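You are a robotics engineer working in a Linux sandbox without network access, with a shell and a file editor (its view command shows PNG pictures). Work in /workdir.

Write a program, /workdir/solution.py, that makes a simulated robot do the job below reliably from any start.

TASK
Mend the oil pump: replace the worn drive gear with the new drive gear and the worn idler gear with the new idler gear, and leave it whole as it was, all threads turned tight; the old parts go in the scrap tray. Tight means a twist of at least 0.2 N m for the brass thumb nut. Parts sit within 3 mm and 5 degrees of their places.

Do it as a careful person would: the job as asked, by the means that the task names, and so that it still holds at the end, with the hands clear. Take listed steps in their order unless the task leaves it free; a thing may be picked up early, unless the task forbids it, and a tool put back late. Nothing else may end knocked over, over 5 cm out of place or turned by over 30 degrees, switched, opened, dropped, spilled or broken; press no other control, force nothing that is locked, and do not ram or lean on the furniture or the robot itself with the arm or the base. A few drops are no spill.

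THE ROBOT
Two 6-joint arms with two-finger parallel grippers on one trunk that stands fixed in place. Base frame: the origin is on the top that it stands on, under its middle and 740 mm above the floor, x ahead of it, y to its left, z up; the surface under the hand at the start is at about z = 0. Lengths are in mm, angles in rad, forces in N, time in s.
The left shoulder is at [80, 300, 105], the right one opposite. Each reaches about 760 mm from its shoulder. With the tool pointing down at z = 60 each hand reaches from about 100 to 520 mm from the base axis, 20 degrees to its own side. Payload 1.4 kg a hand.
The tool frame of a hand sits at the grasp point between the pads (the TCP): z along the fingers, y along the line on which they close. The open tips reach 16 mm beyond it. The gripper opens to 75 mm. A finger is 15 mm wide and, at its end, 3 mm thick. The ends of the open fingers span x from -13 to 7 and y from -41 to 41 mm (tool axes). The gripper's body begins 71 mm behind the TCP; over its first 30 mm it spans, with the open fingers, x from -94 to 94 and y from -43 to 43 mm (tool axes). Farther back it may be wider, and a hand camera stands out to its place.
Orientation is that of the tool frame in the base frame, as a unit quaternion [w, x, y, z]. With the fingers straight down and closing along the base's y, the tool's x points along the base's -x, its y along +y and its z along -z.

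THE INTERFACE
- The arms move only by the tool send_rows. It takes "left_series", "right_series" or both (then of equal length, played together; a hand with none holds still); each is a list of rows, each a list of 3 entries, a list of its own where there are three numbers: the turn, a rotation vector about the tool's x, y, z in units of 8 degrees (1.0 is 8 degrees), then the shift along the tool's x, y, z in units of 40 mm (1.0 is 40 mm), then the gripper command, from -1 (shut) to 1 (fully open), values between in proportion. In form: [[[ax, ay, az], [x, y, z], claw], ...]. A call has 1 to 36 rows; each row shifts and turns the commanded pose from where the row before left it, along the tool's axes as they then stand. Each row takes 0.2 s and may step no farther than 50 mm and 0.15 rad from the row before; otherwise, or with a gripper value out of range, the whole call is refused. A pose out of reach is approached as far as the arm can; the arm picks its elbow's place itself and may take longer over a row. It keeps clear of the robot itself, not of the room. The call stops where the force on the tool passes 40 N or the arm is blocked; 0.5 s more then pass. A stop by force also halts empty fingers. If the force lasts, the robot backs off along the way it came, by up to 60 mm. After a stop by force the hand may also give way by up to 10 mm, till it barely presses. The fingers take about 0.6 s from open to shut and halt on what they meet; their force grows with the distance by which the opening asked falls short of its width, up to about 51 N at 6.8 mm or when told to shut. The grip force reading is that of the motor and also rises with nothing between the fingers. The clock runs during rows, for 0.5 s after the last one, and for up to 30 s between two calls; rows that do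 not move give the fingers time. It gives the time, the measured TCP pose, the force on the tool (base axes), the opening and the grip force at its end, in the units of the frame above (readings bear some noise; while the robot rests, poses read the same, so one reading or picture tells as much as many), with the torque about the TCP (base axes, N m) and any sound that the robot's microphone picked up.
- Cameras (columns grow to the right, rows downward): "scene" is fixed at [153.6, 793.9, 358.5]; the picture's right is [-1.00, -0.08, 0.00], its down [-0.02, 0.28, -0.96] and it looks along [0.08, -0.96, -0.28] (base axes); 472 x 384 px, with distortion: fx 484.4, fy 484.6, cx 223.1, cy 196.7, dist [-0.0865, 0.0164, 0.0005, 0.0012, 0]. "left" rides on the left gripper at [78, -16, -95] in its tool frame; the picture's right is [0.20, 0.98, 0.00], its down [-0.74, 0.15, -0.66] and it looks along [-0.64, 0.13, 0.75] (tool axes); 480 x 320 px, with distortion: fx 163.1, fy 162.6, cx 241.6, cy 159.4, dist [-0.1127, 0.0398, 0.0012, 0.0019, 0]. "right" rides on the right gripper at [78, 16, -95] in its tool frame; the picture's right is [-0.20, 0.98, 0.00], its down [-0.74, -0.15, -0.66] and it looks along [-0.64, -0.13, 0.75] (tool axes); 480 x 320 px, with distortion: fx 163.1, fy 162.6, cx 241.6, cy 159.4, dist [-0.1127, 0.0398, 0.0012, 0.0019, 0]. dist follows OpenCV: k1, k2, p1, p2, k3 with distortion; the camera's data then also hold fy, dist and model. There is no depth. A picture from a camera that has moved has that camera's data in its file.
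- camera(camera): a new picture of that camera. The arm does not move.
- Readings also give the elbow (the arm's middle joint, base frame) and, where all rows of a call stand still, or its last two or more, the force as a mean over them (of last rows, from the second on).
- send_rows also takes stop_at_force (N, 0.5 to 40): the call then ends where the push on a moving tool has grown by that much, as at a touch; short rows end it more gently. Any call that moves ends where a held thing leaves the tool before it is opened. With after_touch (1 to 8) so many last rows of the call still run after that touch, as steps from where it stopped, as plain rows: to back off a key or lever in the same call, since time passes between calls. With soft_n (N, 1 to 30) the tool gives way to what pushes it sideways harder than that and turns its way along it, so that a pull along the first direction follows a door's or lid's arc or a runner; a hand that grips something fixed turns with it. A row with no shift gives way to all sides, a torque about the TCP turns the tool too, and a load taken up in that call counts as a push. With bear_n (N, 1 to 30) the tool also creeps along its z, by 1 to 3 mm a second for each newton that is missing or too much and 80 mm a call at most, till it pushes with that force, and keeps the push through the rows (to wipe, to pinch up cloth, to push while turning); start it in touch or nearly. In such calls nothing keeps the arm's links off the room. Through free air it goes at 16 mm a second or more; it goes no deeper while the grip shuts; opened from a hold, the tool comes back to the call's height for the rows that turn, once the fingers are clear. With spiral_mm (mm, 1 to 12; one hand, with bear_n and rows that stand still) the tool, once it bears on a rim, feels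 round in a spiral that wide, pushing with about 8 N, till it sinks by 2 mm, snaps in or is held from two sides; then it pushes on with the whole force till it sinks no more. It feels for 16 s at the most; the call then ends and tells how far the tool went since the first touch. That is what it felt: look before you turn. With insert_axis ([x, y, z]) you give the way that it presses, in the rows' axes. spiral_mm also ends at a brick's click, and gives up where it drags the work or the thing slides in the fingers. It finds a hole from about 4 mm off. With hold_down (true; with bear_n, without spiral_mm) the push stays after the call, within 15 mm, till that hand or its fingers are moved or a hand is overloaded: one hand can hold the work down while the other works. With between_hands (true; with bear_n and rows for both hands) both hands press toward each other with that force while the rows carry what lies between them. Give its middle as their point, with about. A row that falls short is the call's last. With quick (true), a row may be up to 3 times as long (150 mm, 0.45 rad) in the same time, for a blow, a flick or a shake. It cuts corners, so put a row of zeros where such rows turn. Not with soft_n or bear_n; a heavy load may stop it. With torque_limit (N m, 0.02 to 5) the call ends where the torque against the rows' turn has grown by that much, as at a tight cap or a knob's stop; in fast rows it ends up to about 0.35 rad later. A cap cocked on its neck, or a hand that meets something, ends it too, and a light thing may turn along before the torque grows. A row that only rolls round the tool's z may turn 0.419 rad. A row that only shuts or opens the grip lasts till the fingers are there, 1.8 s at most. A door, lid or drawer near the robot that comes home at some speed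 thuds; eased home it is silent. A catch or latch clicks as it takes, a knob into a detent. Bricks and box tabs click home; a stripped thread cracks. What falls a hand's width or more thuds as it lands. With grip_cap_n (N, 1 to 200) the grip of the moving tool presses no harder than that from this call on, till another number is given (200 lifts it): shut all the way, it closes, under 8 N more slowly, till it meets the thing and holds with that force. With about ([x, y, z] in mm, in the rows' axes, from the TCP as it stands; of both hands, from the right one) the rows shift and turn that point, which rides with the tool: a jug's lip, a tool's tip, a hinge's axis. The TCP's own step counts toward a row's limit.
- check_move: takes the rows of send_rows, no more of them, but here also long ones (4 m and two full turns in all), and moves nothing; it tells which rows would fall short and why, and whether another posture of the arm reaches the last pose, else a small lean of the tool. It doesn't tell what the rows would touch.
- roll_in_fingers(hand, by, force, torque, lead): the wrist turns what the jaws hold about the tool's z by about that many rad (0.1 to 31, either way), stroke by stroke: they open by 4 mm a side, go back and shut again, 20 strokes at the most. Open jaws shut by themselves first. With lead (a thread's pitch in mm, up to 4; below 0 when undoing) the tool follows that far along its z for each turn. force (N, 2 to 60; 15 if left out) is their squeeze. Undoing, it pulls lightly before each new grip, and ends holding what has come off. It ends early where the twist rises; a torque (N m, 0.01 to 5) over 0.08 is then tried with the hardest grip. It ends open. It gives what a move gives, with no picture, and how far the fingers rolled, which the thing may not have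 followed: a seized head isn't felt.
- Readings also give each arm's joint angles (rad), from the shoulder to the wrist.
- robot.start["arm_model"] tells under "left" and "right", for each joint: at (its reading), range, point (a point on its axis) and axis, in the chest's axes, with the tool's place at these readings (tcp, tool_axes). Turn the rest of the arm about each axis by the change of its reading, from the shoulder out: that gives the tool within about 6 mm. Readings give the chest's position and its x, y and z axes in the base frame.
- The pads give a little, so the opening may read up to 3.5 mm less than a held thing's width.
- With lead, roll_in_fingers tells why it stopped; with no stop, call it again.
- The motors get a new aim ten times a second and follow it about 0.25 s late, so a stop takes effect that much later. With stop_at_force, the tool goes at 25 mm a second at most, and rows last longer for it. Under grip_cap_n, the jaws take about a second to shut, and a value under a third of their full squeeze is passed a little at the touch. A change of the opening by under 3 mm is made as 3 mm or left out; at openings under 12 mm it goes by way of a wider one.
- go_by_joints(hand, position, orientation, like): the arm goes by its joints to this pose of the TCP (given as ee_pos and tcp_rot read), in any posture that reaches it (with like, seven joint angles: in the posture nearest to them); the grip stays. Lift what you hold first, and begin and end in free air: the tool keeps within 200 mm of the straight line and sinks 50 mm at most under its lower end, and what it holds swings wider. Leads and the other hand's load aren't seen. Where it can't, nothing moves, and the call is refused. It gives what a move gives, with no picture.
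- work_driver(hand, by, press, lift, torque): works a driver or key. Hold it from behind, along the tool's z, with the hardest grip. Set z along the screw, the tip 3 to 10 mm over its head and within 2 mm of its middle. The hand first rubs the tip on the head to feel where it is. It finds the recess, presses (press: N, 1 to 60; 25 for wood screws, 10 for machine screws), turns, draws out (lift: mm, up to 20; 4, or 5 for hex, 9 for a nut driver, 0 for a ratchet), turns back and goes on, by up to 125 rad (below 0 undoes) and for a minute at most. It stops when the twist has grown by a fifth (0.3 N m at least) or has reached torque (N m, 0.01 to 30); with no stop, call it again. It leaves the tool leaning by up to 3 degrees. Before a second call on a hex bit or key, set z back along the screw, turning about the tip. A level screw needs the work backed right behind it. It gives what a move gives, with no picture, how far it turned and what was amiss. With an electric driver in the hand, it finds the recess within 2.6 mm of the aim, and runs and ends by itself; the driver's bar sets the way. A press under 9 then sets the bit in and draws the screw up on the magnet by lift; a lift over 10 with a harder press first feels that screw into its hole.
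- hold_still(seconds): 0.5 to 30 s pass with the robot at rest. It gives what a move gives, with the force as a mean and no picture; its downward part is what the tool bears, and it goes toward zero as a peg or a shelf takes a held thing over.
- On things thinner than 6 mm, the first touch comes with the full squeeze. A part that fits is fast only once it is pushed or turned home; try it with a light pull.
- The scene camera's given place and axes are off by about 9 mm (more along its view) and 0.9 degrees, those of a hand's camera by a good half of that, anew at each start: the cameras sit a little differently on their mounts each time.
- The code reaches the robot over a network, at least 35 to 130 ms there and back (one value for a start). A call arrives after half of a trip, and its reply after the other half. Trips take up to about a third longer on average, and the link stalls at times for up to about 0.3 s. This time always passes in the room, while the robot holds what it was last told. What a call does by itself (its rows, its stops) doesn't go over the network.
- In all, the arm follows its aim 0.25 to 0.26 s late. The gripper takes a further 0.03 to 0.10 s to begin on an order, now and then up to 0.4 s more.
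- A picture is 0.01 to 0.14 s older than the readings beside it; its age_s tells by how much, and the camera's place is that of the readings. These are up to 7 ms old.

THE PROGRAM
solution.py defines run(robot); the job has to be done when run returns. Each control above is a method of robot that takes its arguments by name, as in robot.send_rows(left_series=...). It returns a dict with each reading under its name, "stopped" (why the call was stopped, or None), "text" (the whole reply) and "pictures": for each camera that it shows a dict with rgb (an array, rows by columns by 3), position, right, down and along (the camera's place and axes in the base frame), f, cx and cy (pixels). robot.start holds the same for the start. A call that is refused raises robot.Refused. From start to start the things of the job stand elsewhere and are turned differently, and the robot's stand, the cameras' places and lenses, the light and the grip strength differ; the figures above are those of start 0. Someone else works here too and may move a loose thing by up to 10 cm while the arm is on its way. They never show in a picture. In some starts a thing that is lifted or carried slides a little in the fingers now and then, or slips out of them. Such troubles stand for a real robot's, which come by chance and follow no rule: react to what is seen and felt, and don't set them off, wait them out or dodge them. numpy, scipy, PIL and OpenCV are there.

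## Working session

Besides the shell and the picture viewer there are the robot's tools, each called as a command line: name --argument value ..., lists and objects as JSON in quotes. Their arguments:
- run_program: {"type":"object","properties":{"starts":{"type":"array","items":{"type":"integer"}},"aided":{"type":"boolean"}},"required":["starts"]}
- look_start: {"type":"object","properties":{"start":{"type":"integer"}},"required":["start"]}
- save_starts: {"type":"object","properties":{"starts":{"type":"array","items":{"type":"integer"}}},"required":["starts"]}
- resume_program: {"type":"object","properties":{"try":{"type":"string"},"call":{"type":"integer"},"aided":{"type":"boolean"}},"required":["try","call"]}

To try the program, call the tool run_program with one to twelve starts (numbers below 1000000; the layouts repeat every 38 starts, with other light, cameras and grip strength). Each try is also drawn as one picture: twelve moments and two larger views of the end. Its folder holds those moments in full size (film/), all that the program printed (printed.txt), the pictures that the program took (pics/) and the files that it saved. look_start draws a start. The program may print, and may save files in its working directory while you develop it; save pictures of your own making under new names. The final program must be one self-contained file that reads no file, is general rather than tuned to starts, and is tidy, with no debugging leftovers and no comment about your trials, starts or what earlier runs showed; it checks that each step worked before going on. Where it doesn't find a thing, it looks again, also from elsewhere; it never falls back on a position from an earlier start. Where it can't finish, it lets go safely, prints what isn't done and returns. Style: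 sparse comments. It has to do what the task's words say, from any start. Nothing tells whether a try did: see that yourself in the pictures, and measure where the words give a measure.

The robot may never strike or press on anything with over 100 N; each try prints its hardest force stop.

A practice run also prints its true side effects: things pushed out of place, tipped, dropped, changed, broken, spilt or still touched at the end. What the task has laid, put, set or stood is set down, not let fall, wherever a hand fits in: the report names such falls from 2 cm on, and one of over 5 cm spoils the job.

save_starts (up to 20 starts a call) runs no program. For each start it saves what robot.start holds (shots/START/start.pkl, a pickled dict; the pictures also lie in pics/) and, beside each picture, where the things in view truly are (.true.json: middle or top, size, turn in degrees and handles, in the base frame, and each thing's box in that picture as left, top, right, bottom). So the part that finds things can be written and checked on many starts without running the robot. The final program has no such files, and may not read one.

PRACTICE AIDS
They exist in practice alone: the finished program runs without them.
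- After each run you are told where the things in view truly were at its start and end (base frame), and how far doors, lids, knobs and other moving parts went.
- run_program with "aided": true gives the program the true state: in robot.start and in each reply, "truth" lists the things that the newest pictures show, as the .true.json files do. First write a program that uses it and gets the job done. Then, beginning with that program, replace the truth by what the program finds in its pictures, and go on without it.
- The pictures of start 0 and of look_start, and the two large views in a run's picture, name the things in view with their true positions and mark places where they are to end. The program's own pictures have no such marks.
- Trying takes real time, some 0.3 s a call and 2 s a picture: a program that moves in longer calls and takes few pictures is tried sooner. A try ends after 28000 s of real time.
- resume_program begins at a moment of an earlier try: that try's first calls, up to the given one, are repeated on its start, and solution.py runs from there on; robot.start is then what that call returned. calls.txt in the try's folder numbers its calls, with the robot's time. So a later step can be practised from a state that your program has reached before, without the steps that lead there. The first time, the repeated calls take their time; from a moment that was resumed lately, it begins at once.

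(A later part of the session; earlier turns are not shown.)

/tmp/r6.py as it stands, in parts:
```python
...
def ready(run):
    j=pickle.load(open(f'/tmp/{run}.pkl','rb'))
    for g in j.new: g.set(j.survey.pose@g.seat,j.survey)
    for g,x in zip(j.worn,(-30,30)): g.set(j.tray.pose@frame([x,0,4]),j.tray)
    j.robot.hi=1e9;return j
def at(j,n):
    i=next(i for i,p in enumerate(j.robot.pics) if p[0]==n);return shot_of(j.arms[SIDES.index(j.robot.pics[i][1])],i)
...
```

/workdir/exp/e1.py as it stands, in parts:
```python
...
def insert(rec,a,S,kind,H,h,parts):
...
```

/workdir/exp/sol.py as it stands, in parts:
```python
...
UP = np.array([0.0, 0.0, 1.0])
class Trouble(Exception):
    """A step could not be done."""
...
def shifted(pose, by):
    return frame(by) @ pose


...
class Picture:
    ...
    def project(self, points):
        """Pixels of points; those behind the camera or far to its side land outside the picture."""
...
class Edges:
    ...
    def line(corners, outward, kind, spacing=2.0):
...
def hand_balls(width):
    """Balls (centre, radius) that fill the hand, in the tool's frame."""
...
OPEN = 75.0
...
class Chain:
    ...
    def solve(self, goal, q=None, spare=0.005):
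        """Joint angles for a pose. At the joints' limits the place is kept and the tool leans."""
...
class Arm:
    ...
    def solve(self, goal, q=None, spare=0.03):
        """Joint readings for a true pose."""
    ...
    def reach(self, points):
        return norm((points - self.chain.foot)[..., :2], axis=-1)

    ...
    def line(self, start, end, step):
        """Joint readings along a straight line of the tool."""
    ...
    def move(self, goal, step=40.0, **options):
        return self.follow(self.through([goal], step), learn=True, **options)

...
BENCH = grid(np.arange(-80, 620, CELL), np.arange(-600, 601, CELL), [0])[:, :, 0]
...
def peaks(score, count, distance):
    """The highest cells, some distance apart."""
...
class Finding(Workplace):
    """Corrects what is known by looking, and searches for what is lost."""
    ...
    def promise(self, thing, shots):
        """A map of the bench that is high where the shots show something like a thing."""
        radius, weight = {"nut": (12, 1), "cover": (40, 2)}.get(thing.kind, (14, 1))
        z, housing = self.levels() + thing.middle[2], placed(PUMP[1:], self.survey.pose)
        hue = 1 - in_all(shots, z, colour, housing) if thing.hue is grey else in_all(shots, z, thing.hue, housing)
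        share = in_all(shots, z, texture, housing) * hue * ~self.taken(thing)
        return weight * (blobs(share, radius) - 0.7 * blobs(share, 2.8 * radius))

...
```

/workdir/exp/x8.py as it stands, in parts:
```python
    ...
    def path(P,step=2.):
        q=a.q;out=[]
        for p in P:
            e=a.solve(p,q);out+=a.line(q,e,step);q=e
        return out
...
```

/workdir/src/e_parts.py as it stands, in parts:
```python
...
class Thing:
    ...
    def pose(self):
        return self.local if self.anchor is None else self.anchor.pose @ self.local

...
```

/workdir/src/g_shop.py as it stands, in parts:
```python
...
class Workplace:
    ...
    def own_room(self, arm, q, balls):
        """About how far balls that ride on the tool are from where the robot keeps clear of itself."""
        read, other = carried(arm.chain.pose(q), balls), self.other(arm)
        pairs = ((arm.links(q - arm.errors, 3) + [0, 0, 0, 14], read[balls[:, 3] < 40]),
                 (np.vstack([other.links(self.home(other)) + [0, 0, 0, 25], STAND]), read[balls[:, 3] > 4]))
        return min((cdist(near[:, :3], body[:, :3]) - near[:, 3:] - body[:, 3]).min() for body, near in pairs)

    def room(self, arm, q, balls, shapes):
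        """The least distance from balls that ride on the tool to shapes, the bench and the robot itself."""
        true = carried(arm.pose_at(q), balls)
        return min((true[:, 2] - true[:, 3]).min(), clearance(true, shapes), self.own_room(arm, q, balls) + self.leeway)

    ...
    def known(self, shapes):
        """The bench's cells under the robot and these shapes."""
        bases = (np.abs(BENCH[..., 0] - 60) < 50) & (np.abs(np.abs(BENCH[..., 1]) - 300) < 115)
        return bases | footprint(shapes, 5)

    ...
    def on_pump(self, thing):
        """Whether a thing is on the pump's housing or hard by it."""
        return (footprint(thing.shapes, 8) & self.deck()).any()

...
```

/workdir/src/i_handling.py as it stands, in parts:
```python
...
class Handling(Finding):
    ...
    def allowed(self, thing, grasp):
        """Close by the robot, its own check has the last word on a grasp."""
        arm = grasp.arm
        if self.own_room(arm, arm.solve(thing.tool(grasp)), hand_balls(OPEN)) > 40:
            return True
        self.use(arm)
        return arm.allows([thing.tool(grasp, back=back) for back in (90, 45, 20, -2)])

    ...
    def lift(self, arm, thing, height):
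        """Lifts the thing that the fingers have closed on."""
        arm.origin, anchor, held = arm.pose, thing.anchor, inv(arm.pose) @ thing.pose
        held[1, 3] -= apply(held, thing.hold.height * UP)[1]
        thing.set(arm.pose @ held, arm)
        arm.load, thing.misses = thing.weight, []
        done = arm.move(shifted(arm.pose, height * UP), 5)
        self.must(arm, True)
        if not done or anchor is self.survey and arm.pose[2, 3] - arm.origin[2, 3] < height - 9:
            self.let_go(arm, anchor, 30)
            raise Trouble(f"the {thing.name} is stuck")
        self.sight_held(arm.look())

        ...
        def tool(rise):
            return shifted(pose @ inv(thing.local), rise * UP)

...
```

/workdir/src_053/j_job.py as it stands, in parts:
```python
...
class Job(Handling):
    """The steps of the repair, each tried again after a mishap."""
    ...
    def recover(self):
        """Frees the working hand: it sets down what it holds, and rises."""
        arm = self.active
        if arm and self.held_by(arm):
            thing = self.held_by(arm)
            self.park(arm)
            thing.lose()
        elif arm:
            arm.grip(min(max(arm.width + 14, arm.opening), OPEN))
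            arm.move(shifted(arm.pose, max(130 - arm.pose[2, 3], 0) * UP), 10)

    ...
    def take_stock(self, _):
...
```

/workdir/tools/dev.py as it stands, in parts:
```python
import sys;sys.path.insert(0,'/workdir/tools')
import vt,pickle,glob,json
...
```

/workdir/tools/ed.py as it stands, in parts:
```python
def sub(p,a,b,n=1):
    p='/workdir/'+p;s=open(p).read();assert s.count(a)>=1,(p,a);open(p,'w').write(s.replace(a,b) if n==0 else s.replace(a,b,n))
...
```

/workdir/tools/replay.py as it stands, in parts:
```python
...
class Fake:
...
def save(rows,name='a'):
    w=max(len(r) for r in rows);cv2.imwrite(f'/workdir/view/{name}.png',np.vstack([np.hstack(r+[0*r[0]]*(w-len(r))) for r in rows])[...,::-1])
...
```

resume_program --try "054_start1037" --call 574 --aided true

```text
start 1037: the program ran to its end; ended at 2117 s after 850 calls; force stops 0; side effects: none; picture: runs/059_start1037/film.png
truly, at the start (base frame, mm): new drive gear middle [411.0, 233.0, 34.0], turned -154.0 degrees; new idler gear middle [420.0, 66.0, 25.0], turned -89.0 degrees; pump cover middle [320.0, -150.0, 79.0], turned -90.0 degrees; brass thumb nut middle [320.0, -88.0, 95.0], turned -90.0 degrees; brass thumb nut middle [320.0, -212.0, 95.0], turned -90.0 degrees; worn drive gear middle [320.0, -134.0, 69.0], turned -90.0 degrees; scrap tray top [263.0, -376.0, 4.0], turned -97.0 degrees; scrap tray middle [263.0, -376.0, 15.0], turned -97.0 degrees; leaflet middle [624.0, -23.0, 133.0], turned -72.0 degrees; exhaust valve box middle [60.0, -550.0, 14.0], turned -96.0 degrees
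truly, at the end (base frame, mm): new drive gear middle [320.0, -134.0, 69.0], turned 162.0 degrees; pump cover middle [320.0, -150.0, 79.0], turned -90.0 degrees; brass thumb nut middle [320.0, -88.0, 95.0], turned -102.0 degrees; brass thumb nut middle [320.0, -212.0, 95.0], turned -104.0 degrees; worn drive gear middle [249.0, -345.0, 38.0], turned 144.0 degrees; worn idler gear middle [277.0, -410.0, 29.0], turned -76.0 degrees; scrap tray top [263.0, -376.0, 4.0], turned -97.0 degrees; scrap tray middle [263.0, -376.0, 15.0], turned -97.0 degrees; exhaust valve box middle [60.0, -550.0, 14.0], turned -96.0 degrees
Trying to screw a thumb nut tight: cannot reach the thumb nut
Trying to screw a thumb nut tight: the thumb nut slipped out
Trying to screw a thumb nut tight: the left arm was stopped: out of reach
Trying to screw a thumb nut tight: cannot reach the thumb nut
Trying to screw a thumb nut tight: the thumb nut is stuck
Trying to screw a thumb nut tight: the thumb nut is stuck
A thumb nut is tight: the twist reads 0.58 N m.
The pump is mended.
```

```bash
cd /workdir && grep -v "strokes\|pump #\|stroke end" runs/059_start1037/log.txt | cut -c1-250 | head -110
```

```text
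[3 1100] STEP screw a thumb nut tight
[29 1172]   judge #6 thumb nut [  76. -172.    0.] 2 0.2s spare 0.13 [0.53 0.43 0.69 0.49 0.67 0.51 0.52 0.7  0.67] [  76. -176.   12.] tilt 1 [1.7  1.57 1.7  1.57]
[29 1172]   judge #6 thumb nut [  76. -172.    0.] 11 2.5s spare 0.31 [0.7  0.49 0.93 0.58 0.95 0.53 0.7  0.93 0.95] [  76. -177.   11.] tilt 48 [2.41 1.71 2.41 1.71]
[29 1172]  FOUND [('thumb nut', array([  76., -177.,   11.]), 48, 'NoneType', 'T[77.0, -181.0] z-8.0 y167.0 t46')]
[46 1184]  choose thumb nut None 0.0s
[46 1184]  choose thumb nut None 0.0s
[46 1184]  choose thumb nut None 0.0s
[46 1184]  choose thumb nut None 0.0s
[46 1184]  choose thumb nut None 0.0s
[46 1184]  choose thumb nut None 0.0s
[46 1184]  choose thumb nut None 0.0s
[46 1184] PRINT Trying to screw a thumb nut tight: cannot reach the thumb nut
[75 1275]   judge #13 thumb nut [  76. -176.    0.] 2 0.2s spare 0.09 [0.56 0.46 0.74 0.56 0.45 0.28 0.57 0.74 0.44] [  74. -175.   12.] tilt 1 [1.58 1.43 1.58 1.43]
[75 1275]   judge #13 thumb nut [  76. -176.    0.] 11 2.1s spare 0.23 [0.74 0.48 0.95 0.59 0.63 0.53 0.75 0.95 0.65] [  75. -177.   12.] tilt 45 [2.15 1.71 2.15 1.71]
[75 1275]  FOUND [('thumb nut', array([  75., -177.,   12.]), 45, 'NoneType', 'T[77.0, -181.0] z-8.0 y167.0 t46')]
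[91 1288]   allowed True left 0.0 0.6 0 0 -0.8
[92 1288]   allowed True left 0.0 0.7 0 0 -0.8
[93 1288]   allowed True left 0.0 0.8 0 0 -0.8
[130 1292]   allowed True right 3.1 0.6 0 0 -0.4
[137 1292]   allowed True right 3.1 0.7 0 0 -0.8
[138 1292]   allowed True right 3.1 0.8 4 0 -0.8
[138 1292]  choose thumb nut None 0.0s
[138 1292]  choose thumb nut None 0.0s
[138 1292]  choose thumb nut ('right', 3.14, 0.6, 29, 0, 0, -0.4) 2.2s
[141 1308]   sight #14 thumb nut 0.94 0.95 0.61 [  80.3 -183.2    5.5  -15.6   37.7  117.3] d [2.  0.6 1. ] T[77.0, -181.0] z-8.0 y167.0 t46
[144 1310]   sight #15 thumb nut 0.95 0.95 0.62 [  79.6 -183.     6.6  -14.8   38.   116. ] d [-0.7  0.2  1.1] T[77.0, -181.0] z-8.0 y167.0 t46
[146 1312]   sight #16 thumb nut 0.90 0.90 0.58 [  79.  -182.8    8.6  -15.    38.2  116.2] d [-0.6  0.2  2. ] T[77.0, -181.0] z-8.0 y167.0 t46
[147 1314]  closed thumb nut 27.7 [ 1.1  1.  -0.7]
[149 1317]    STOP right [  77.6 -170.8   60.4   -0.6  -32.6   89.5] [ 0.5  0.1 -2.1] [0.07, 0.01, 0.02] right joints allow a turn about the tool's z of: [2.094, -0.873] | stopped in row 9 (right hand): the held thing left the tool; the commanded pos
[150 1317] PRINT Trying to screw a thumb nut tight: the thumb nut slipped out
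[178 1402]   judge #23 thumb nut [  72. -176.    0.] 2 0.2s spare 0.43 [0.93 0.6  0.92 0.64 0.93 0.61 0.93 0.92 0.93] [  72. -180.    8.] tilt 1 [2.5  2.03 2.5  2.03]
[178 1402]  FOUND [('thumb nut', array([  72., -180.,    8.]), 1, 'NoneType', 'T[73.0, -186.0] z0.0 y163.0 t0')]
[179 1402]  choose thumb nut None 0.0s
[187 1415]  choose thumb nut None 0.0s
[198 1417]   allowed True left 4.3 0.7 0 0 0
[199 1417]   allowed True left 4.3 0.8 0 0 0
[202 1420]  choose thumb nut ('left', np.float64(4.32), 0.7, 27, 0, 0, 0) 4.5s
[207 1438]   sight #24 thumb nut 0.78 0.79 0.45 [  74.3 -188.9    9.7    0.9    0.9   -0.1] d [ 2.7 -8.5 11.7] T[73.0, -186.0] z0.0 y163.0 t0
[214 1444]    STOP left [  80.3 -167.9   48.7  -14.2  -33.4 -113.7] [-0.3  2.2 -0.7] [-0.02, -0.02, 0.0] left hand out of reach, approached as far as the arm can: row 1 (row 1: the arm would meet the robot's body; short by 3.0 mm and 0.0 rad) | left 
[214 1444]    STOP left [  80.3 -167.9   48.7  -14.2  -33.4 -113.7] [-0.3  2.2 -0.7] [-0.02, -0.02, 0.0] left hand out of reach, approached as far as the arm can: row 1 (row 1: the arm would meet the robot's body; short by 3.0 mm and 0.0 rad) | left 
[214 1444]    STOP left [  80.3 -167.9   48.7  -14.2  -33.4 -113.7] [-0.3  2.2 -0.7] [-0.02, -0.02, 0.0] left hand out of reach, approached as far as the arm can: row 1 (row 1: the arm would meet the robot's body; short by 3.0 mm and 0.0 rad) | left 
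[214 1444] PRINT Trying to screw a thumb nut tight: the left arm was stopped: out of reach
[224 1457]  choose thumb nut None 0.0s
[232 1463]  choose thumb nut None 0.0s
[257 1468]  choose thumb nut None 0.0s
[257 1468] PRINT Trying to screw a thumb nut tight: cannot reach the thumb nut
[293 1566]   judge #34 thumb nut [ 288. -212.    8.] 2 0.2s spare -0.29 [0.3  0.24 0.27 0.21 0.16 0.02 0.28 0.3  0.18] [ 287. -230.    9.] tilt 1 [0.66 0.52 0.66 0.52]
[293 1566]   judge #34 thumb nut [ 288. -212.    8.] 11 2.5s spare -0.27 [0.23 0.37 0.26 0.3  0.36 0.28 0.23 0.28 0.32] [ 286. -233.    8.] tilt 152 [0.92 0.87 0.92 0.87]
[368 1756]   judge #61 thumb nut [  72. -176.    0.] 2 0.2s spare 0.43 [0.91 0.62 0.94 0.54 0.94 0.53 0.91 0.94 0.94] [  72. -180.    8.] tilt 1 [2.5  1.85 2.5  1.85]
[368 1756]  FOUND [('thumb nut', array([  72., -180.,    8.]), 1, 'NoneType', 'T[73.0, -186.0] z0.0 y163.0 t0')]
[381 1768]  choose thumb nut None 0.0s
[418 1774]  choose thumb nut None 0.0s
[439 1777]   allowed True left 4.3 0.7 0 0 0
[440 1777]   allowed True left 4.3 0.8 0 0 0
[455 1781]   allowed True right 1.2 -0.6 0 0 0
[468 1781]  choose thumb nut ('right', np.float64(1.18), -0.6, 27, 0, 0, 0) 4.5s
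[471 1797]   sight #62 thumb nut 0.92 0.92 0.63 [  73.  -183.3    0.9   -0.8    0.4    0.1] d [ 1.4 -3.5  2.7] T[73.0, -186.0] z0.0 y163.0 t0
[474 1799]   sight #63 thumb nut 0.91 0.91 0.62 [  72.8 -182.5    2.9   -0.8    0.3    0.1] d [-0.3  0.8  1.9] T[73.0, -186.0] z0.0 y163.0 t0
[482 1808]   sight #64 thumb nut 0.93 0.92 0.56 [  72.5 -182.3    5.    -0.8    0.3    0.1] d [-0.2  0.3  2.1] T[73.0, -186.0] z0.0 y163.0 t0
[483 1810]  closed thumb nut 26.6 [ 0.7  0.6 -2.4]
[489 1814]    STOP right [  74.5 -177.8   26.8  -12.2  -29.4   67.6] [-1.   0.7 -1.5] [0.09, 0.03, -0.03] right hand out of reach, approached as far as the arm can: row 1 (row 1: the arm would meet the robot's body; short by 15.0 mm and 0.0 rad) | ri
[489 1814]    STOP right [  74.5 -177.8   26.8  -12.2  -29.4   67.6] [-1.   0.7 -1.5] [0.09, 0.03, -0.03] right hand out of reach, approached as far as the arm can: row 1 (row 1: the arm would meet the robot's body; short by 15.0 mm and 0.0 rad) | ri
[489 1814]    STOP right [  74.5 -177.8   26.8  -12.2  -29.4   67.6] [-1.   0.7 -1.5] [0.09, 0.03, -0.03] right hand out of reach, approached as far as the arm can: row 1 (row 1: the arm would meet the robot's body; short by 15.0 mm and 0.0 rad) | ri
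[489 1814]  let go [  73.8 -180.    10.3   -0.9   -0.     0.1] [-1.   0.7 -1.5]
[492 1818] PRINT Trying to screw a thumb nut tight: the thumb nut is stuck
[506 1831]  choose thumb nut None 0.0s
[542 1837]  choose thumb nut None 0.0s
[564 1840]   allowed True left 4.3 0.6 0 0 0
[565 1840]   allowed True left 4.3 0.7 0 0 0
[566 1840]   allowed True left 4.3 0.8 0 0 0
[586 1845]   allowed True right 1.2 -0.6 0 0 0
[587 1845]   allowed True right 1.2 -0.8 0 0 0
[606 1845]  choose thumb nut ('right', np.float64(1.18), -0.6, 27, 0, 0, 0) 6.3s
[609 1862]   sight #65 thumb nut 0.94 0.94 0.62 [  73.5 -181.4    5.8   -0.9   -0.     0. ] d [-0.3 -1.4 -4.5] T[73.0, -185.0] z0.0 y162.0 t0
[612 1864]   sight #66 thumb nut 0.93 0.93 0.66 [  73.4 -181.2    3.8   -0.9   -0.     0. ] d [-0.2  0.3 -1.9] T[73.0, -185.0] z0.0 y162.0 t0
[614 1867]   sight #67 thumb nut 0.93 0.93 0.59 [  73.5 -180.7    4.6   -0.9   -0.     0. ] d [0.1 0.4 0.7] T[73.0, -185.0] z0.0 y162.0 t0
[615 1868]  closed thumb nut 26.6 [-0.9 -0.8  0.3]
[621 1873]    STOP right [  74.7 -174.8   31.2  -12.3  -29.5   67.4] [-0.5 -0.1 -1.5] [0.09, -0.02, -0.02] right hand out of reach, approached as far as the arm can: row 1 (row 1: the arm would meet the robot's body; short by 13.0 mm and 0.0 rad) | r
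[621 1873]    STOP right [  74.7 -174.8   31.2  -12.3  -29.5   67.4] [-0.5 -0.1 -1.5] [0.09, -0.02, -0.02] right hand out of reach, approached as far as the arm can: row 1 (row 1: the arm would meet the robot's body; short by 13.0 mm and 0.0 rad) | r
[621 1873]    STOP right [  74.7 -174.8   31.2  -12.3  -29.5   67.4] [-0.5 -0.1 -1.5] [0.09, -0.02, -0.02] right hand out of reach, approached as far as the arm can: row 1 (row 1: the arm would meet the robot's body; short by 13.0 mm and 0.0 rad) | r
[621 1873]  let go [  73.9 -177.1   11.5   -0.9   -0.2   -0.1] [-0.5 -0.1 -1.5]
[624 1877] PRINT Trying to screw a thumb nut tight: the thumb nut is stuck
[638 1890]  choose thumb nut None 0.0s
[674 1896]  choose thumb nut None 0.0s
[699 1900]   allowed True left 4.3 0.6 0 0 0
[700 1900]   allowed True left 4.3 0.7 0 0 0
[701 1900]   allowed True left 4.3 0.8 0 0 0
[724 1904]   allowed True right 1.2 -0.6 0 0 0
[725 1904]   allowed True right 1.2 -0.8 0 0 0
[746 1904]  choose thumb nut ('right', np.float64(1.18), -0.6, 27, 0, 0, 0) 6.4s
[749 1922]   sight #68 thumb nut 0.94 0.94 0.66 [  74.6 -177.7    5.8   -0.9   -0.2   -0.1] d [ 0.7 -0.6 -5.7] T[74.0, -181.0] z0.0 y162.0 t0
[752 1925]   sight #69 thumb nut 0.94 0.94 0.61 [  74.3 -177.2    4.2   -0.9   -0.2   -0.1] d [-0.4  0.5 -1.6] T[74.0, -181.0] z0.0 y162.0 t0
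[754 1927]   sight #70 thumb nut 0.93 0.93 0.61 [  73.9 -176.8    6.4   -0.9   -0.2   -0.1] d [-0.4  0.5  2.2] T[74.0, -181.0] z0.0 y162.0 t0
[755 1928]  closed thumb nut 26.5 [ 2.   0.5 -1.5]
[757 1930]   held #71 0.88 0.89 0.62 [-6.3 -0.1 16.1] d [-0.2  0.1  0.3  0.  -0.1  0.1] at [  75.6 -174.5   38.8   -1.    -0.5   -0.1] w 26.5 T[75.0, -178.0] z32.0 y162.0 t0
[757 1930]  put right (array([ 204. , -112. ,    0. ,   -0. ,   -0. ,   62.2]), 0)
[760 1941]   held #72 0.93 0.93 0.61 [-6.6  0.  16.5] d [-0.2  0.1  0.4  0.  -0.1  0.1] at [ 201.6 -110.2   33.1    0.1   -0.6   62. ] w 26.5 T[200.0, -113.0] z28.0 y-136.0 t2
[762 1944]  let go [ 207.9 -112.3    3.7   -1.5    0.9   63.1] [-2.9  1.1  8.9]
[766 1948]   sight #73 thumb nut 0.95 0.95 0.67 [ 209.3 -113.1    4.1   -1.7    1.2   63.4] d [ 1.2 -0.6 -0.9] T[208.0, -116.0] z0.0 y-135.0 t0
[766 1948]  choose thumb nut ('right', np.float64(1.18), 0.0, 27, 0, 0, 0) 0.6s
[769 1955]   sight #74 thumb nut 0.91 0.91 0.52 [ 210.2 -112.4    0.1   -1.7    1.2   63.4] d [ 1.   0.7 -4. ] T[208.0, -116.0] z0.0 y-135.0 t0
[772 1957]   sight #75 thumb nut 0.93 0.94 0.51 [ 210.1 -112.5    0.    -1.7    1.1   63.5] d [-0.1 -0.2 -0. ] T[208.0, -116.0] z0.0 y-135.0 t0
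[780 1967]   sight #76 thumb nut 0.90 0.90 0.55 [ 209.8 -112.3   -0.3   -1.6    1.1   63.5] d [-0.3  0.3 -0.3] T[208.0, -116.0] z0.0 y-135.0 t0
[781 1968]  closed thumb nut 26.6 [-1.   0.6 -0.1]
[783 1971]   held #77 0.71 0.69 0.71 0.49 [-2.2 -0.5 19.6] d [-0.3 -0.1  0.2 -0.   0.2  0. ] at [ 211.9 -111.3   35.1   -1.5    1.3   63.6] w 26.6 T[210.0, -115.0] z35.0 y-136.0 t0
[785 1975]   held #78 0.70 0.68 0.70 0.46 [-2.2 -0.6 19.7] d [-0.  -0.   0.1 -0.   0.   0. ] at [ 322.2 -206.7  118.4    0.1    0.2  112.5] w 26.6 T[320.0, -210.0] z120.0 y-87.0 t3
[788 1978]   held #79 0.71 0.71 0.74 0.48 [-2.2 -0.7 19.7] d [ 0.  -0.1 -0.  -0.  -0.  -0. ] at [ 321.7 -208.7  108.     0.1    0.2  112.5] w 26.6 T[320.0, -212.0] z110.0 y-87.0 t3
[798 1991]    press [  2.3   0.8   9.1  -0.4  -0.2 112.6] [-2.9  0.6  6.3]
[800 1998]    press [ -2.3  -1.1   4.7   0.3   0.1 -93. ] [  0.2   2.1 -15.4]
[800 1998]   pull False 111.6 [  0.2   2.1 -15.4]
```

```bash
cd /workdir && cat > /tmp/p1.py <<'EOF'
import sys;sys.path.insert(0,'/tmp')
from r6 import *
j=ready('054_start1037')
ims=[]
for k in (430,437,443,646,682,727):
    s=at(j,k);X,Y=np.meshgrid(np.arange(-150,-300,-.5),np.arange(160,-20,-.5))
    P=np.stack([Y,X,0*X+3],-1);px=s.project(P).astype(np.float32)
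    im=cv2.remap(np.ascontiguousarray(s.rgb),px[...,0],px[...,1],cv2.INTER_LINEAR);im=(255*(im/255.)**.6).astype(np.uint8)
    for x in (10,60,110): cv2.line(im,(0,(160-x)*2),(299,(160-x)*2),(255,0,0),1)
    for y in (185,200,250): cv2.line(im,((y-150)*2,0),((y-150)*2,359),(0,0,255),1)
    ims.append(im)
save([ims[:3],ims[3:]])
EOF
python3 /tmp/p1.py
```

```text
(no output)
```

View /workdir/view/a.png

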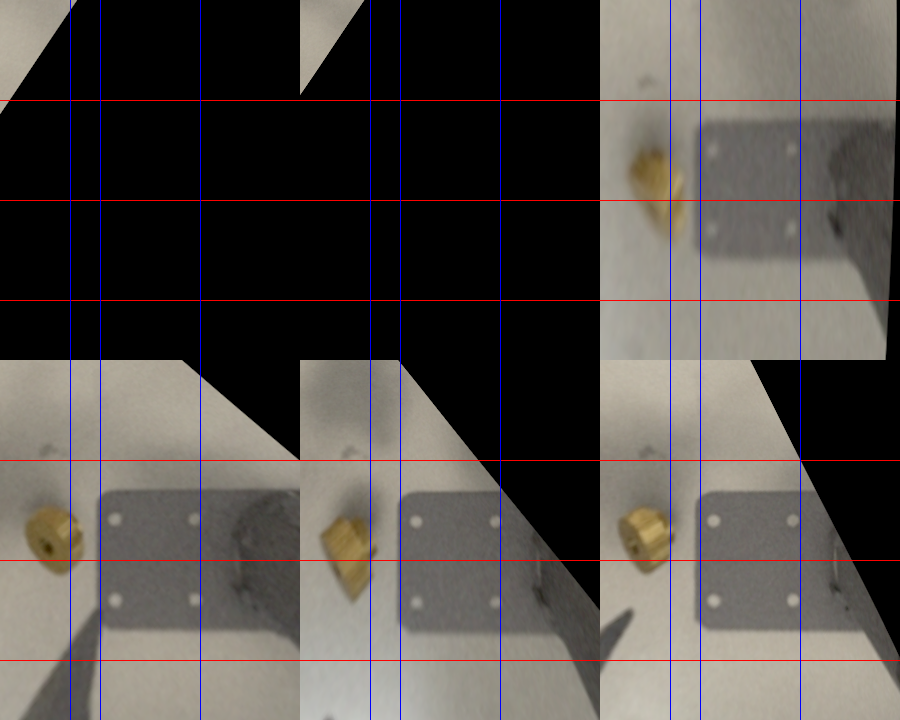

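```bash
cd /workdir && cat > /tmp/e4.py <<'EOF'
import sys;sys.path.insert(0,'/workdir/tools')
from ed import *
sub('src/g_shop.py','(np.abs(BENCH[..., 0] - 60) < 50) & (np.abs(np.abs(BENCH[..., 1]) - 300) < 115)','(np.abs(BENCH[..., 0] - 60) < 42) & (np.abs(np.abs(BENCH[..., 1]) - 300) < 107)')
sub('src/g_shop.py','''    def room(self, arm, q, balls, shapes):''','''    def cramped(self, arm, q):
        return self.own_room(arm, q, hand_balls(OPEN)) < 40

    def way_up(self, arm):
        """The step for each mm of rise: straight up, but close by the robot back the way that a leaning hand comes."""
        way = UP - self.cramped(arm, arm.q) * arm.pose[:3, 2]
        return way / way[2]

    def room(self, arm, q, balls, shapes):''')
sub('src/i_handling.py','''        if self.own_room(arm, arm.solve(thing.tool(grasp)), hand_balls(OPEN)) > 40:''','''        if not self.cramped(arm, arm.solve(thing.tool(grasp))):''')
sub('src/i_handling.py','''        done = arm.move(shifted(arm.pose, height * UP), 5)
''','''        done = arm.move(shifted(arm.pose, height * (UP if anchor or self.on_pump(thing) else self.way_up(arm))), 5)
''')
sub('src/j_job.py','max(130 - arm.pose[2, 3], 0) * UP), 10)','max(130 - arm.pose[2, 3], 0) * self.way_up(arm)), 10)')
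EOF
python3 /tmp/e4.py; python3 tools/build.py y_state; awk 'length>120' src/*.py
cat > /tmp/p2.py <<'EOF'
import sys;sys.path.insert(0,'/workdir/tools')
from replay import *
import replay
for run in ('054_start1037','054_start1041','048_start1015','048_start1018','048_start1020','048_start1022'):
    j=Job(Fake(run))
    def search(wanted,shots,last=None):
        if wanted[0] is j.tray: return Finding.search(j,wanted,shots)
        for th in (j.new[0],j.nuts[0]):
            s=j.promise(th,shots);s*= (np.min([arm.reach(BENCH) for arm in j.arms], 0) < 540) & (BENCH[..., 0] > -45)
            print(run,th.kind,[(*BENCH[c][:2].astype(int).tolist(),round(float(s[c]),2)) for c in peaks(s,6,40)])
        raise Trouble('x')
    j.search=search
    try: j.take_stock(None)
    except Trouble: pass
EOF
python3 /tmp/p2.py
```

```text
054_start1037 drive [(376, -112, 0.69), (416, 72, 0.68), (532, -136, 0.67), (432, 236, 0.66), (548, -204, 0.63), (48, -588, 0.61)]
054_start1037 nut [(324, -88, 0.43), (364, -124, 0.43), (388, -188, 0.41), (320, -212, 0.32), (284, -176, 0.09), (364, -84, 0.05)]
054_start1041 drive [(88, 96, 0.74), (408, -20, 0.68), (148, -600, 0.66), (404, -68, 0.66), (400, -128, 0.61), (216, 192, 0.57)]
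054_start1041 nut [(220, 16, 0.39), (224, -108, 0.12), (264, -16, 0.09), (188, -16, 0.05), (260, -64, 0.03), (192, -80, 0.02)]
048_start1015 drive [(96, 128, 0.72), (404, 48, 0.66), (304, -48, 0.65), (236, 280, 0.62), (420, -48, 0.6), (92, -600, 0.6)]
048_start1015 nut [(228, -16, 0.41), (232, 112, 0.17), (268, 68, 0.08), (268, 20, 0.07), (184, 104, 0.03), (196, 64, 0.02)]
048_start1018 drive [(312, 256, 0.73), (408, -56, 0.68), (224, 224, 0.66), (404, -108, 0.66), (272, 144, 0.65), (400, -172, 0.62)]
048_start1018 nut [(268, -32, 0.42), (272, -160, 0.3), (308, -128, 0.2), (232, -124, 0.11), (308, -68, 0.09), (304, -184, 0.07)]
048_start1020 drive [(452, -228, 0.69), (92, 16, 0.68), (476, -296, 0.67), (148, 200, 0.6), (448, -184, 0.58), (100, -600, 0.58)]
048_start1020 nut [(216, 72, 0.25), (220, -56, 0.16), (184, 36, 0.06), (184, -24, 0.05), (260, -16, 0.04), (256, 36, 0.03)]
048_start1022 drive [(-24, -476, 0.7), (372, 164, 0.69), (224, 76, 0.67), (468, -112, 0.65), (468, -44, 0.64), (468, -152, 0.64)]
048_start1022 nut [(212, 16, 0.45), (216, -108, 0.13), (180, -20, 0.08), (180, -80, 0.04), (252, -16, 0.03), (252, -68, 0.03)]
```

resume_program --try "054_start1037" --call 574 --aided true

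```text
start 1037: the program ran to its end; ended at 1986 s after 540 calls; force stops 0; side effects: none; picture: runs/060_start1037/film.png
truly, at the start (base frame, mm): new drive gear middle [411.0, 233.0, 34.0], turned -154.0 degrees; new idler gear middle [420.0, 66.0, 25.0], turned -89.0 degrees; pump cover middle [320.0, -150.0, 79.0], turned -90.0 degrees; brass thumb nut middle [320.0, -88.0, 95.0], turned -90.0 degrees; brass thumb nut middle [320.0, -212.0, 95.0], turned -90.0 degrees; worn drive gear middle [320.0, -134.0, 69.0], turned -90.0 degrees; scrap tray top [263.0, -376.0, 4.0], turned -97.0 degrees; scrap tray middle [263.0, -376.0, 15.0], turned -97.0 degrees; leaflet middle [624.0, -23.0, 133.0], turned -72.0 degrees; exhaust valve box middle [60.0, -550.0, 14.0], turned -96.0 degrees
truly, at the end (base frame, mm): new drive gear middle [320.0, -134.0, 69.0], turned 162.0 degrees; pump cover middle [320.0, -150.0, 79.0], turned -90.0 degrees; brass thumb nut middle [320.0, -88.0, 95.0], turned -102.0 degrees; brass thumb nut middle [320.0, -212.0, 95.0], turned -140.0 degrees; worn drive gear middle [249.0, -345.0, 38.0], turned 144.0 degrees; worn idler gear middle [277.0, -410.0, 29.0], turned -76.0 degrees; scrap tray top [263.0, -376.0, 4.0], turned -97.0 degrees; scrap tray middle [263.0, -376.0, 15.0], turned -97.0 degrees; exhaust valve box middle [60.0, -550.0, 14.0], turned -96.0 degrees
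Trying to screw a thumb nut tight: cannot reach the thumb nut
Trying to screw a thumb nut tight: the thumb nut slipped out
Trying to screw a thumb nut tight: the nut does not take the thread
A thumb nut is tight: the twist reads 0.57 N m.
The pump is mended.
```

resume_program --try "054_start1041" --call 382 --aided true

```text
start 1041: the program ran to its end; ended at 1772 s after 557 calls; force stops 0; side effects: none; picture: runs/061_start1041/film.png
truly, at the start (base frame, mm): new drive gear middle [265.0, 327.0, 34.0], turned -155.0 degrees; new idler gear middle [98.0, 101.0, 25.0], turned -66.0 degrees; pump cover middle [220.0, -50.0, 79.0], turned -90.0 degrees; brass thumb nut middle [220.0, 12.0, 95.0], turned -90.0 degrees; brass thumb nut middle [220.0, -112.0, 95.0], turned -90.0 degrees; worn drive gear middle [220.0, -34.0, 69.0], turned -90.0 degrees; scrap tray top [299.0, -317.0, 4.0], turned -71.0 degrees; scrap tray middle [299.0, -317.0, 15.0], turned -71.0 degrees; leaflet middle [513.0, 24.0, 133.0], turned -96.0 degrees
truly, at the end (base frame, mm): new drive gear middle [220.0, -34.0, 69.0], turned -11.0 degrees; pump cover middle [220.0, -49.0, 79.0], turned -90.0 degrees; brass thumb nut middle [220.0, 12.0, 95.0], turned 22.0 degrees; brass thumb nut middle [220.0, -112.0, 95.0], turned 76.0 degrees; worn drive gear middle [273.0, -295.0, 38.0], turned -153.0 degrees; worn idler gear middle [326.0, -339.0, 29.0], turned -54.0 degrees; scrap tray top [299.0, -317.0, 4.0], turned -71.0 degrees; scrap tray middle [299.0, -317.0, 15.0], turned -71.0 degrees; exhaust valve box middle [-40.0, -450.0, 14.0], turned -96.0 degrees
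Trying to put the cover on: the cover is not where it was
A thumb nut is tight: the twist reads 0.49 N m.
A thumb nut is tight: the twist reads 0.46 N m.
The pump is mended.
```

```bash
cd /workdir && ls runs | tail -4 && grep -v "strokes\|pump #\|stroke end\|allowed\|choose thumb nut None" runs/060_start1037/log.txt | cut -c1-210 | head -90
```

```text
058_start1037
059_start1037
060_start1037
061_start1041
[3 1100] STEP screw a thumb nut tight
[29 1172]   judge #6 thumb nut [  76. -172.    0.] 2 0.2s spare 0.14 [0.53 0.38 0.69 0.51 0.68 0.51 0.53 0.69 0.69] [  76. -176.   12.] tilt 1 [1.72 1.54 1.72 1.54]
[29 1172]   judge #6 thumb nut [  76. -172.    0.] 11 2.1s spare 0.31 [0.71 0.49 0.92 0.58 0.96 0.63 0.7  0.92 0.96] [  76. -177.   12.] tilt 48 [2.42 1.81 2.42 1.81]
[29 1172]  FOUND [('thumb nut', array([  76., -177.,   12.]), 48, 'NoneType', 'T[77.0, -181.0] z-8.0 y167.0 t46')]
[46 1184] PRINT Trying to screw a thumb nut tight: cannot reach the thumb nut
[75 1275]   judge #13 thumb nut [  76. -176.    0.] 2 0.2s spare 0.08 [0.58 0.41 0.69 0.58 0.45 0.21 0.57 0.71 0.45] [  75. -175.   12.] tilt 1 [1.55 1.31 1.55 1.31]
[75 1275]   judge #13 thumb nut [  76. -176.    0.] 11 2.2s spare 0.25 [0.77 0.49 0.95 0.59 0.69 0.53 0.77 0.95 0.7 ] [  75. -177.   12.] tilt 46 [2.24 1.72 2.24 1.72]
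[75 1275]  FOUND [('thumb nut', array([  75., -177.,   12.]), 46, 'NoneType', 'T[77.0, -181.0] z-8.0 y167.0 t46')]
[139 1292]  choose thumb nut ('right', 3.14, 0.6, 29, 4, 0, -0.4) 1.6s
[142 1308]   sight #14 thumb nut 0.96 0.96 0.65 [  80.1 -183.5    5.4  -15.4   38.2  116.9] d [1.7 0.5 0.8] T[77.0, -181.0] z-8.0 y167.0 t46
[145 1310]   sight #15 thumb nut 0.95 0.95 0.57 [  79.4 -183.3    6.6  -14.9   38.5  116.5] d [-0.7  0.1  1.2] T[77.0, -181.0] z-8.0 y167.0 t46
[147 1312]   sight #16 thumb nut 0.93 0.93 0.59 [  78.6 -182.6    8.1  -15.2   38.5  116.7] d [-0.8  0.7  1.5] T[77.0, -181.0] z-8.0 y167.0 t46
[148 1313]  closed thumb nut 27.9 [-2.5  1.6  2.3]
[150 1316]   held #17 0.85 0.86 0.55 [-1.3 -3.5 21.3] d [ 0.1  0.   0.2 -0.   0.3  0.2] at [  80.7 -167.1   46.4  -15.1   38.8  116. ] w 27.9 T[77.0, -164.0] z30.0 y166.0 t46
[150 1316]  put right (array([ 206.8, -114.5,    2.9,  -16. ,   14.4,  101.5]), 22)
[152 1323]   held #18 0.88 0.88 0.56 [-1.3 -3.5 21.4] d [ 0.   0.   0.2 -0.   0.4  0.2] at [ 206.4 -115.6   38.6  -15.8   14.8  101.6] w 27.9 T[203.0, -118.0] z33.0 y143.0 t21
[154 1327]  let go [ 206.1 -114.3    2.6  -16.    14.3  101.5] [-0.2  0.4 12.1]
[178 1372]   judge #25 thumb nut [ 208. -120.    0.] 2 0.2s spare 0.41 [0.89 0.53 0.92 0.59 0.94 0.6  0.89 0.92 0.94] [ 212. -121.    9.] tilt 2 [2.47 1.89 2.47 1.89]
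[178 1372]  FOUND [('thumb nut', array([ 212., -121.,    9.]), 2, 'NoneType', 'T[208.0, -122.0] z0.0 y140.0 t0')]
[180 1378]  choose thumb nut ('right', np.float64(1.18), 0.0, 27, 0, 0, 0) 0.6s
[184 1387]   sight #26 thumb nut 0.94 0.94 0.51 [ 209.3 -118.2   -0.6    1.     1.3   -0.2] d [-2.8  3.3  0.9] T[208.0, -122.0] z0.0 y140.0 t0
[187 1389]   sight #27 thumb nut 0.93 0.93 0.55 [ 208.2 -118.    -0.5    1.     1.3   -0.2] d [-1.1  0.2  0.1] T[208.0, -122.0] z0.0 y140.0 t0
[193 1396]   sight #28 thumb nut 0.91 0.91 0.51 [ 208.  -118.5    0.5    1.     1.3   -0.2] d [-0.2 -0.5  1. ] T[208.0, -122.0] z0.0 y140.0 t0
[194 1397]  closed thumb nut 26.9 [-0.2  0.  -2.3]
[196 1400]   held #29 0.70 0.72 0.71 0.54 [-1.2 -0.2 17.4] d [-0.3 -0.2  0.2 -0.1  0.3  0. ] at [ 209.6 -118.1   35.4    1.1    1.5   -0.3] w 26.9 T[209.0, -121.0] z35.0 y140.0 t0
[198 1403]    STOP right [ 282.8 -173.4  122.2   -0.1    1.    97.8] [ 0.4  1.  -0.6] [-0.01, -0.09, -0.01] right joints allow a turn about the tool's z of: [3.316, -0.873] | stopped in row 9 (right hand): the 
[199 1404] PRINT Trying to screw a thumb nut tight: the thumb nut slipped out
[228 1457]   judge #38 thumb nut [320. -84.  83.] 2 0.2s spare 0.36 [0.83 0.55 0.87 0.58 0.87 0.56 0.84 0.87 0.89] [322. -85.  97.] tilt 2 [2.31 1.86 2.31 1.86]
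[237 1476]   judge #41 thumb nut [ 200. -128.    0.] 2 0.2s spare 0.24 [0.76 0.77 0.73 0.72 0.91 0.72 0.78 0.75 0.71] [ 202. -128.    6.] tilt 178 [2.43 2.16 2.43 2.16]
[237 1476]  FOUND [('thumb nut', array([ 202., -128.,    6.]), 178, 'NoneType', 'T[209.0, -121.0] z35.0 y140.0 t0')]
[269 1486]  choose thumb nut ('left', np.float64(5.11), 0.8, 27, 0, 0, 0) 0.4s
[273 1497]   sight #42 thumb nut 0.72 0.75 0.57 [ 204.2 -133.9   21.7   -0.9   -1.4  -64.9] d [ 2.2 -6.5  5.4] T[209.0, -121.0] z35.0 y140.0 t0
[276 1500]   sight #43 thumb nut 0.67 0.68 0.49 [ 202.8 -135.3   21.3   -0.9   -1.3  -65.3] d [-1.4 -1.4 -0.4] T[209.0, -121.0] z35.0 y140.0 t0
[282 1507]   sight #44 thumb nut 0.67 0.70 0.44 [ 202.5 -135.    21.4   -0.8   -1.4  -61.7] d [-0.3  0.3  0.1] T[209.0, -121.0] z35.0 y140.0 t0
[283 1508]  closed thumb nut 26.7 [ 6.6 -1.2  5.8]
[285 1511]   held #45 0.58 0.63 0.63 0.42 [-2.9  0.2  4. ] d [ 0.2 -0.1  0.  -0.  -0.1  0.2] at [ 204.6 -132.9   63.4   -0.6   -1.1  -57.7] w 26.7 T[201.0, -129.0] z42.0 y-85.0 t179
[285 1511]  put left (array([219.3,  30.8,  14.9, -41.7, -39. , 156.6]), 95)
[287 1516]   held #46 0.79 0.72 0.21 [-2.9  0.3  3.9] d [ 0.   0.1 -0.1 -0.  -0.1  0.4] at [217.6  32.7  50.6 -41.9 -38.7 156.2] w 26.7 T[216.0, 26.0] z38.0 y-31.0 t95
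[289 1520]  let go [217.3  30.2  16.9 -41.7 -39.  157.1] [-0.9  2.3  7.5]
[313 1566]   judge #53 thumb nut [244.  44.   0.] 2 0.2s spare -0.02 [0.42 0.16 0.24 0.14 0.73 0.61 0.45 0.25 0.73] [239.  42.   8.] tilt 2 [1.25 0.99 1.25 0.99]
[313 1566]   judge #53 thumb nut [244.  44.   0.] 11 2.3s spare 0.14 [0.56 0.41 0.54 0.27 0.96 0.64 0.6  0.52 0.96] [239.  43.  10.] tilt 47 [1.92 1.42 1.92 1.42]
[313 1566]  FOUND [('thumb nut', array([239.,  43.,  10.]), 47, 'NoneType', 'T[237.0, 43.0] z-4.0 y-80.0 t49')]
[318 1577]  choose thumb nut ('left', 3.14, 0.0, 27, 0, 0, 0) 4.0s
[322 1589]   sight #54 thumb nut 0.66 0.67 0.38 [233.5  43.5   4.3  42.4   5.5   3.2] d [2.  1.3 1.5] T[237.0, 43.0] z-4.0 y-80.0 t49
[325 1592]   sight #55 thumb nut 0.67 0.67 0.52 [232.2  42.6   3.1  42.6   5.7   3.2] d [-1.3 -0.8 -1.2] T[237.0, 43.0] z-4.0 y-80.0 t49
[327 1594]   sight #56 thumb nut 0.64 0.65 0.44 [231.6  42.4   3.2  42.3   6.5   3.9] d [-0.5 -0.3  0.1] T[237.0, 43.0] z-4.0 y-80.0 t49
[328 1595]  closed thumb nut 26.5 [ 0.6  0.5 -0.7]
[330 1598]   held #57 0.12 0.49 0.55 0.22 [ 8.2 -0.1 14.4] d [-0.7  0.1 -0.2  0.   0.4 -0.2] at [233.1  43.1  41.9  42.6   6.7   4.3] w 26.5 T[237.0, 42.0] z35.0 y-81.0 t49
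[330 1598]  put left (array([156. ,   0. ,   0. ,  -0. ,  -0. , -76.3]), 0)
[332 1604]   held #58 0.65 0.64 0.67 0.42 [ 8.1 -0.  14.4] d [-0.1  0.1 -0.   0.   0.2 -0.1] at [155.3   4.7  31.8   0.2  -1.4 -76.1] w 26.5 T[152.0, 9.0] z29.0 y-162.0 t2
[334 1607]  let go [160.4  -9.6   2.3  -1.    2.2 -76.3] [-1.4  2.6  6.6]
[338 1611]   sight #59 thumb nut 0.86 0.86 0.48 [159.8 -11.1   2.2  -0.9   2.6 -77. ] d [-0.5 -0.4 -1.1] T[158.0, -7.0] z0.0 y-162.0 t0
[351 1618]  choose thumb nut ('right', np.float64(1.18), 0.0, 27, 0, 0, 0) 0.6s
[354 1625]   sight #60 thumb nut 0.94 0.94 0.54 [160.6  -2.6   2.7  -0.9   2.7 -77.1] d [0.9 8.5 0.5] T[158.0, -7.0] z0.0 y-162.0 t0
[357 1628]   sight #61 thumb nut 0.93 0.93 0.51 [159.2  -2.2   2.4  -0.9   2.6 -77.2] d [-1.4  0.5 -0.3] T[158.0, -7.0] z0.0 y-162.0 t0
[361 1632]   sight #62 thumb nut 0.87 0.88 0.50 [157.9  -2.9   3.1  -0.9   2.6 -77.2] d [-1.4 -0.7  0.7] T[158.0, -7.0] z0.0 y-162.0 t0
[362 1634]  closed thumb nut 26.7 [ 0.9  1.4 -1.3]
[364 1636]   held #63 0.38 0.67 0.68 0.48 [ 5.1  1.  25.6] d [ 4.7  1.4  7.4  0.1 10.5 -0.2] at [157.4  -6.   29.8   3.   12.1 -77. ] w 26.6 T[161.0, -6.0] z21.0 y-164.0 t0
[366 1641]   held #64 0.71 0.67 0.70 0.46 [ 5.1  1.1 25.7] d [-0.1  0.1  0.1  0.  -0.  -0. ] at [ 321.8 -208.   118.9   -0.1   -0.1  -28.1] w 26.6 T[320.0, -207.0] z113.0 y-116.0 t13
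[369 1643]   held #65 0.65 0.66 0.64 0.52 [ 5.   1.2 25.8] d [-0.   0.1  0.1  0.  -0.1 -0.1] at [ 321.9 -209.2  108.    -0.    -0.   -27.7] w 26.6 T[320.0, -208.0] z101.0 y-115.0 t13
[379 1659]    press [  0.    5.1  11.8  -1.8  -2.6 -27.4] [-2.2  4.3 18.4]
[381 1666]    press [  1.9  -3.6  19.8  -2.1   0.2 126.9] [-1.3 -1.  -2.2]
[381 1666]   pull True 133.0 [-1.3 -1.  -2.2]
[385 1676]   held #66 0.37 0.40 0.39 0.20 [ 5.   1.2 25.8] d [0. 0. 0. 0. 0. 0.] at [ 321.2 -209.3  106.3    0.1    0.4  -27.5] w 26.2 T[321.0, -212.0] z96.0 y-125.0 t32
[395 1692]    press [ -1.8   2.8   7.8  -1.2  -1.5 -27.4] [-1.2  0.6 16.9]
[397 1700]    press [  2.8  -3.9  17.7  -1.8   0.2 127.4] [-1.1  0.8 -1.5]
[397 1700]   pull True 131.0 [-1.1  0.8 -1.5]
[401 1709]   held #67 0.30 0.35 0.36 0.13 [ 5.   1.2 25.8] d [0. 0. 0. 0. 0. 0.] at [ 320.8 -208.6  106.     0.4    0.4  -27.6] w 26.2 T[321.0, -211.0] z97.0 y-125.0 t31
[411 1724]    press [  1.6  -0.6  15.2  -2.4  -0.8 -27.5] [ 0.   0.9 21.7]
[413 1732]    press [  2.3  -3.3  17.3  -1.9   0.2 127.3] [-0.3 -0.2 -1.8]
[413 1732]   pull True 130.6 [-0.3 -0.2 -1.8]
[417 1742]   held #68 0.31 0.32 0.30 0.18 [ 5.   1.2 25.8] d [0. 0. 0. 0. 0. 0.] at [ 319.3 -209.   107.     0.2    0.2  -27.6] w 26.2 T[319.0, -211.0] z98.0 y-125.0 t31
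[427 1756]    press [  0.5   0.5  14.5  -1.7  -0.9 -27.3] [-2.1  1.7 18.5]
[429 1764]    press [  1.8  -3.7  17.   -1.1   0.5 127.5] [ 0.2 -0.2 -1.8]
[429 1764]   pull True 130.4 [ 0.2 -0.2 -1.8]
[430 1765] PRINT Trying to screw a thumb nut tight: the nut does not take the thread
[430 1765]  put right (array([208. , -44. ,   0. ,   0. ,  -0. , -84.5]), 0)
[432 1774]   held #69 0.29 0.32 0.30 0.10 [ 5.   1.2 25.8] d [0. 0. 0. 0. 0. 0.] at [208.3 -44.   37.2  -0.    0.1 -84.4] w 26.2 T[208.0, -51.0] z25.0 y177.0 t32
[434 1777]  let go [208.4 -43.    5.1  -0.2  -0.1 -84.4] [-0.3 -0.4 17.4]
[438 1781]   sight #70 thumb nut 0.94 0.94 0.50 [203.8 -49.5   1.1  -0.2  -0.2 -84.3] d [-4.7 -6.6 -5. ] T[202.0, -57.0] z0.0 y-177.0 t0
[459 1823]   judge #77 thumb nut [204. -52.   0.] 2 0.2s spare 0.42 [0.91 0.55 0.94 0.63 0.91 0.58 0.92 0.94 0.91] [206. -52.  12.] tilt 3 [2.48 1.93 2.48 1.93]
[459 1823]  FOUND [('thumb nut', array([206., -52.,  12.]), 3, 'NoneType', 'T[202.0, -57.0] z0.0 y-177.0 t0')]
[459 1823]  choose thumb nut ('right', np.float64(1.18), 0.0, 27, 0, 0, 0) 0.6s
[462 1830]   sight #78 thumb nut 0.88 0.88 0.50 [203.3 -50.9   0.8   2.4   2.5  -0.3] d [-1.9  1.2 -0.9] T[202.0, -57.0] z0.0 y-177.0 t0
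[465 1832]   sight #79 thumb nut 0.93 0.93 0.54 [201.4 -50.5   1.6   2.4   2.4  -0.5] d [-1.9  0.4  0.8] T[202.0, -57.0] z0.0 y-177.0 t0
[469 1837]   sight #80 thumb nut 0.85 0.85 0.48 [201.4 -51.2   2.5   2.4   2.4  -0.5] d [-0.  -0.7  0.9] T[202.0, -57.0] z0.0 y-177.0 t0
[470 1838]  closed thumb nut 26.5 [ 1.9 -0.6 -0.5]
[472 1840]   held #81 0.63 0.66 0.65 0.49 [ 1.5  0.2 19.2] d [-0.2 -0.1  0.2 -0.   0.3 -0. ] at [203.1 -49.   37.7   2.3   2.4  -0.5] w 26.5 T[204.0, -54.0] z35.0 y-177.0 t0
[474 1845]   held #82 0.77 0.75 0.77 0.44 [ 1.4  0.1 19.3] d [-0.  -0.1  0.1 -0.   0.   0. ] at [ 320.3 -207.5  118.5   -0.     0.2   48.4] w 26.5 T[319.0, -210.0] z119.0 y-128.0 t4
[477 1847]   held #83 0.69 0.66 0.69 0.42 [ 1.3  0.  19.4] d [-0.1 -0.   0.1  0.  -0.2  0. ] at [ 322.1 -209.9  107.     0.    -0.    48.5] w 26.5 T[321.0, -213.0] z107.0 y-128.0 t4
```

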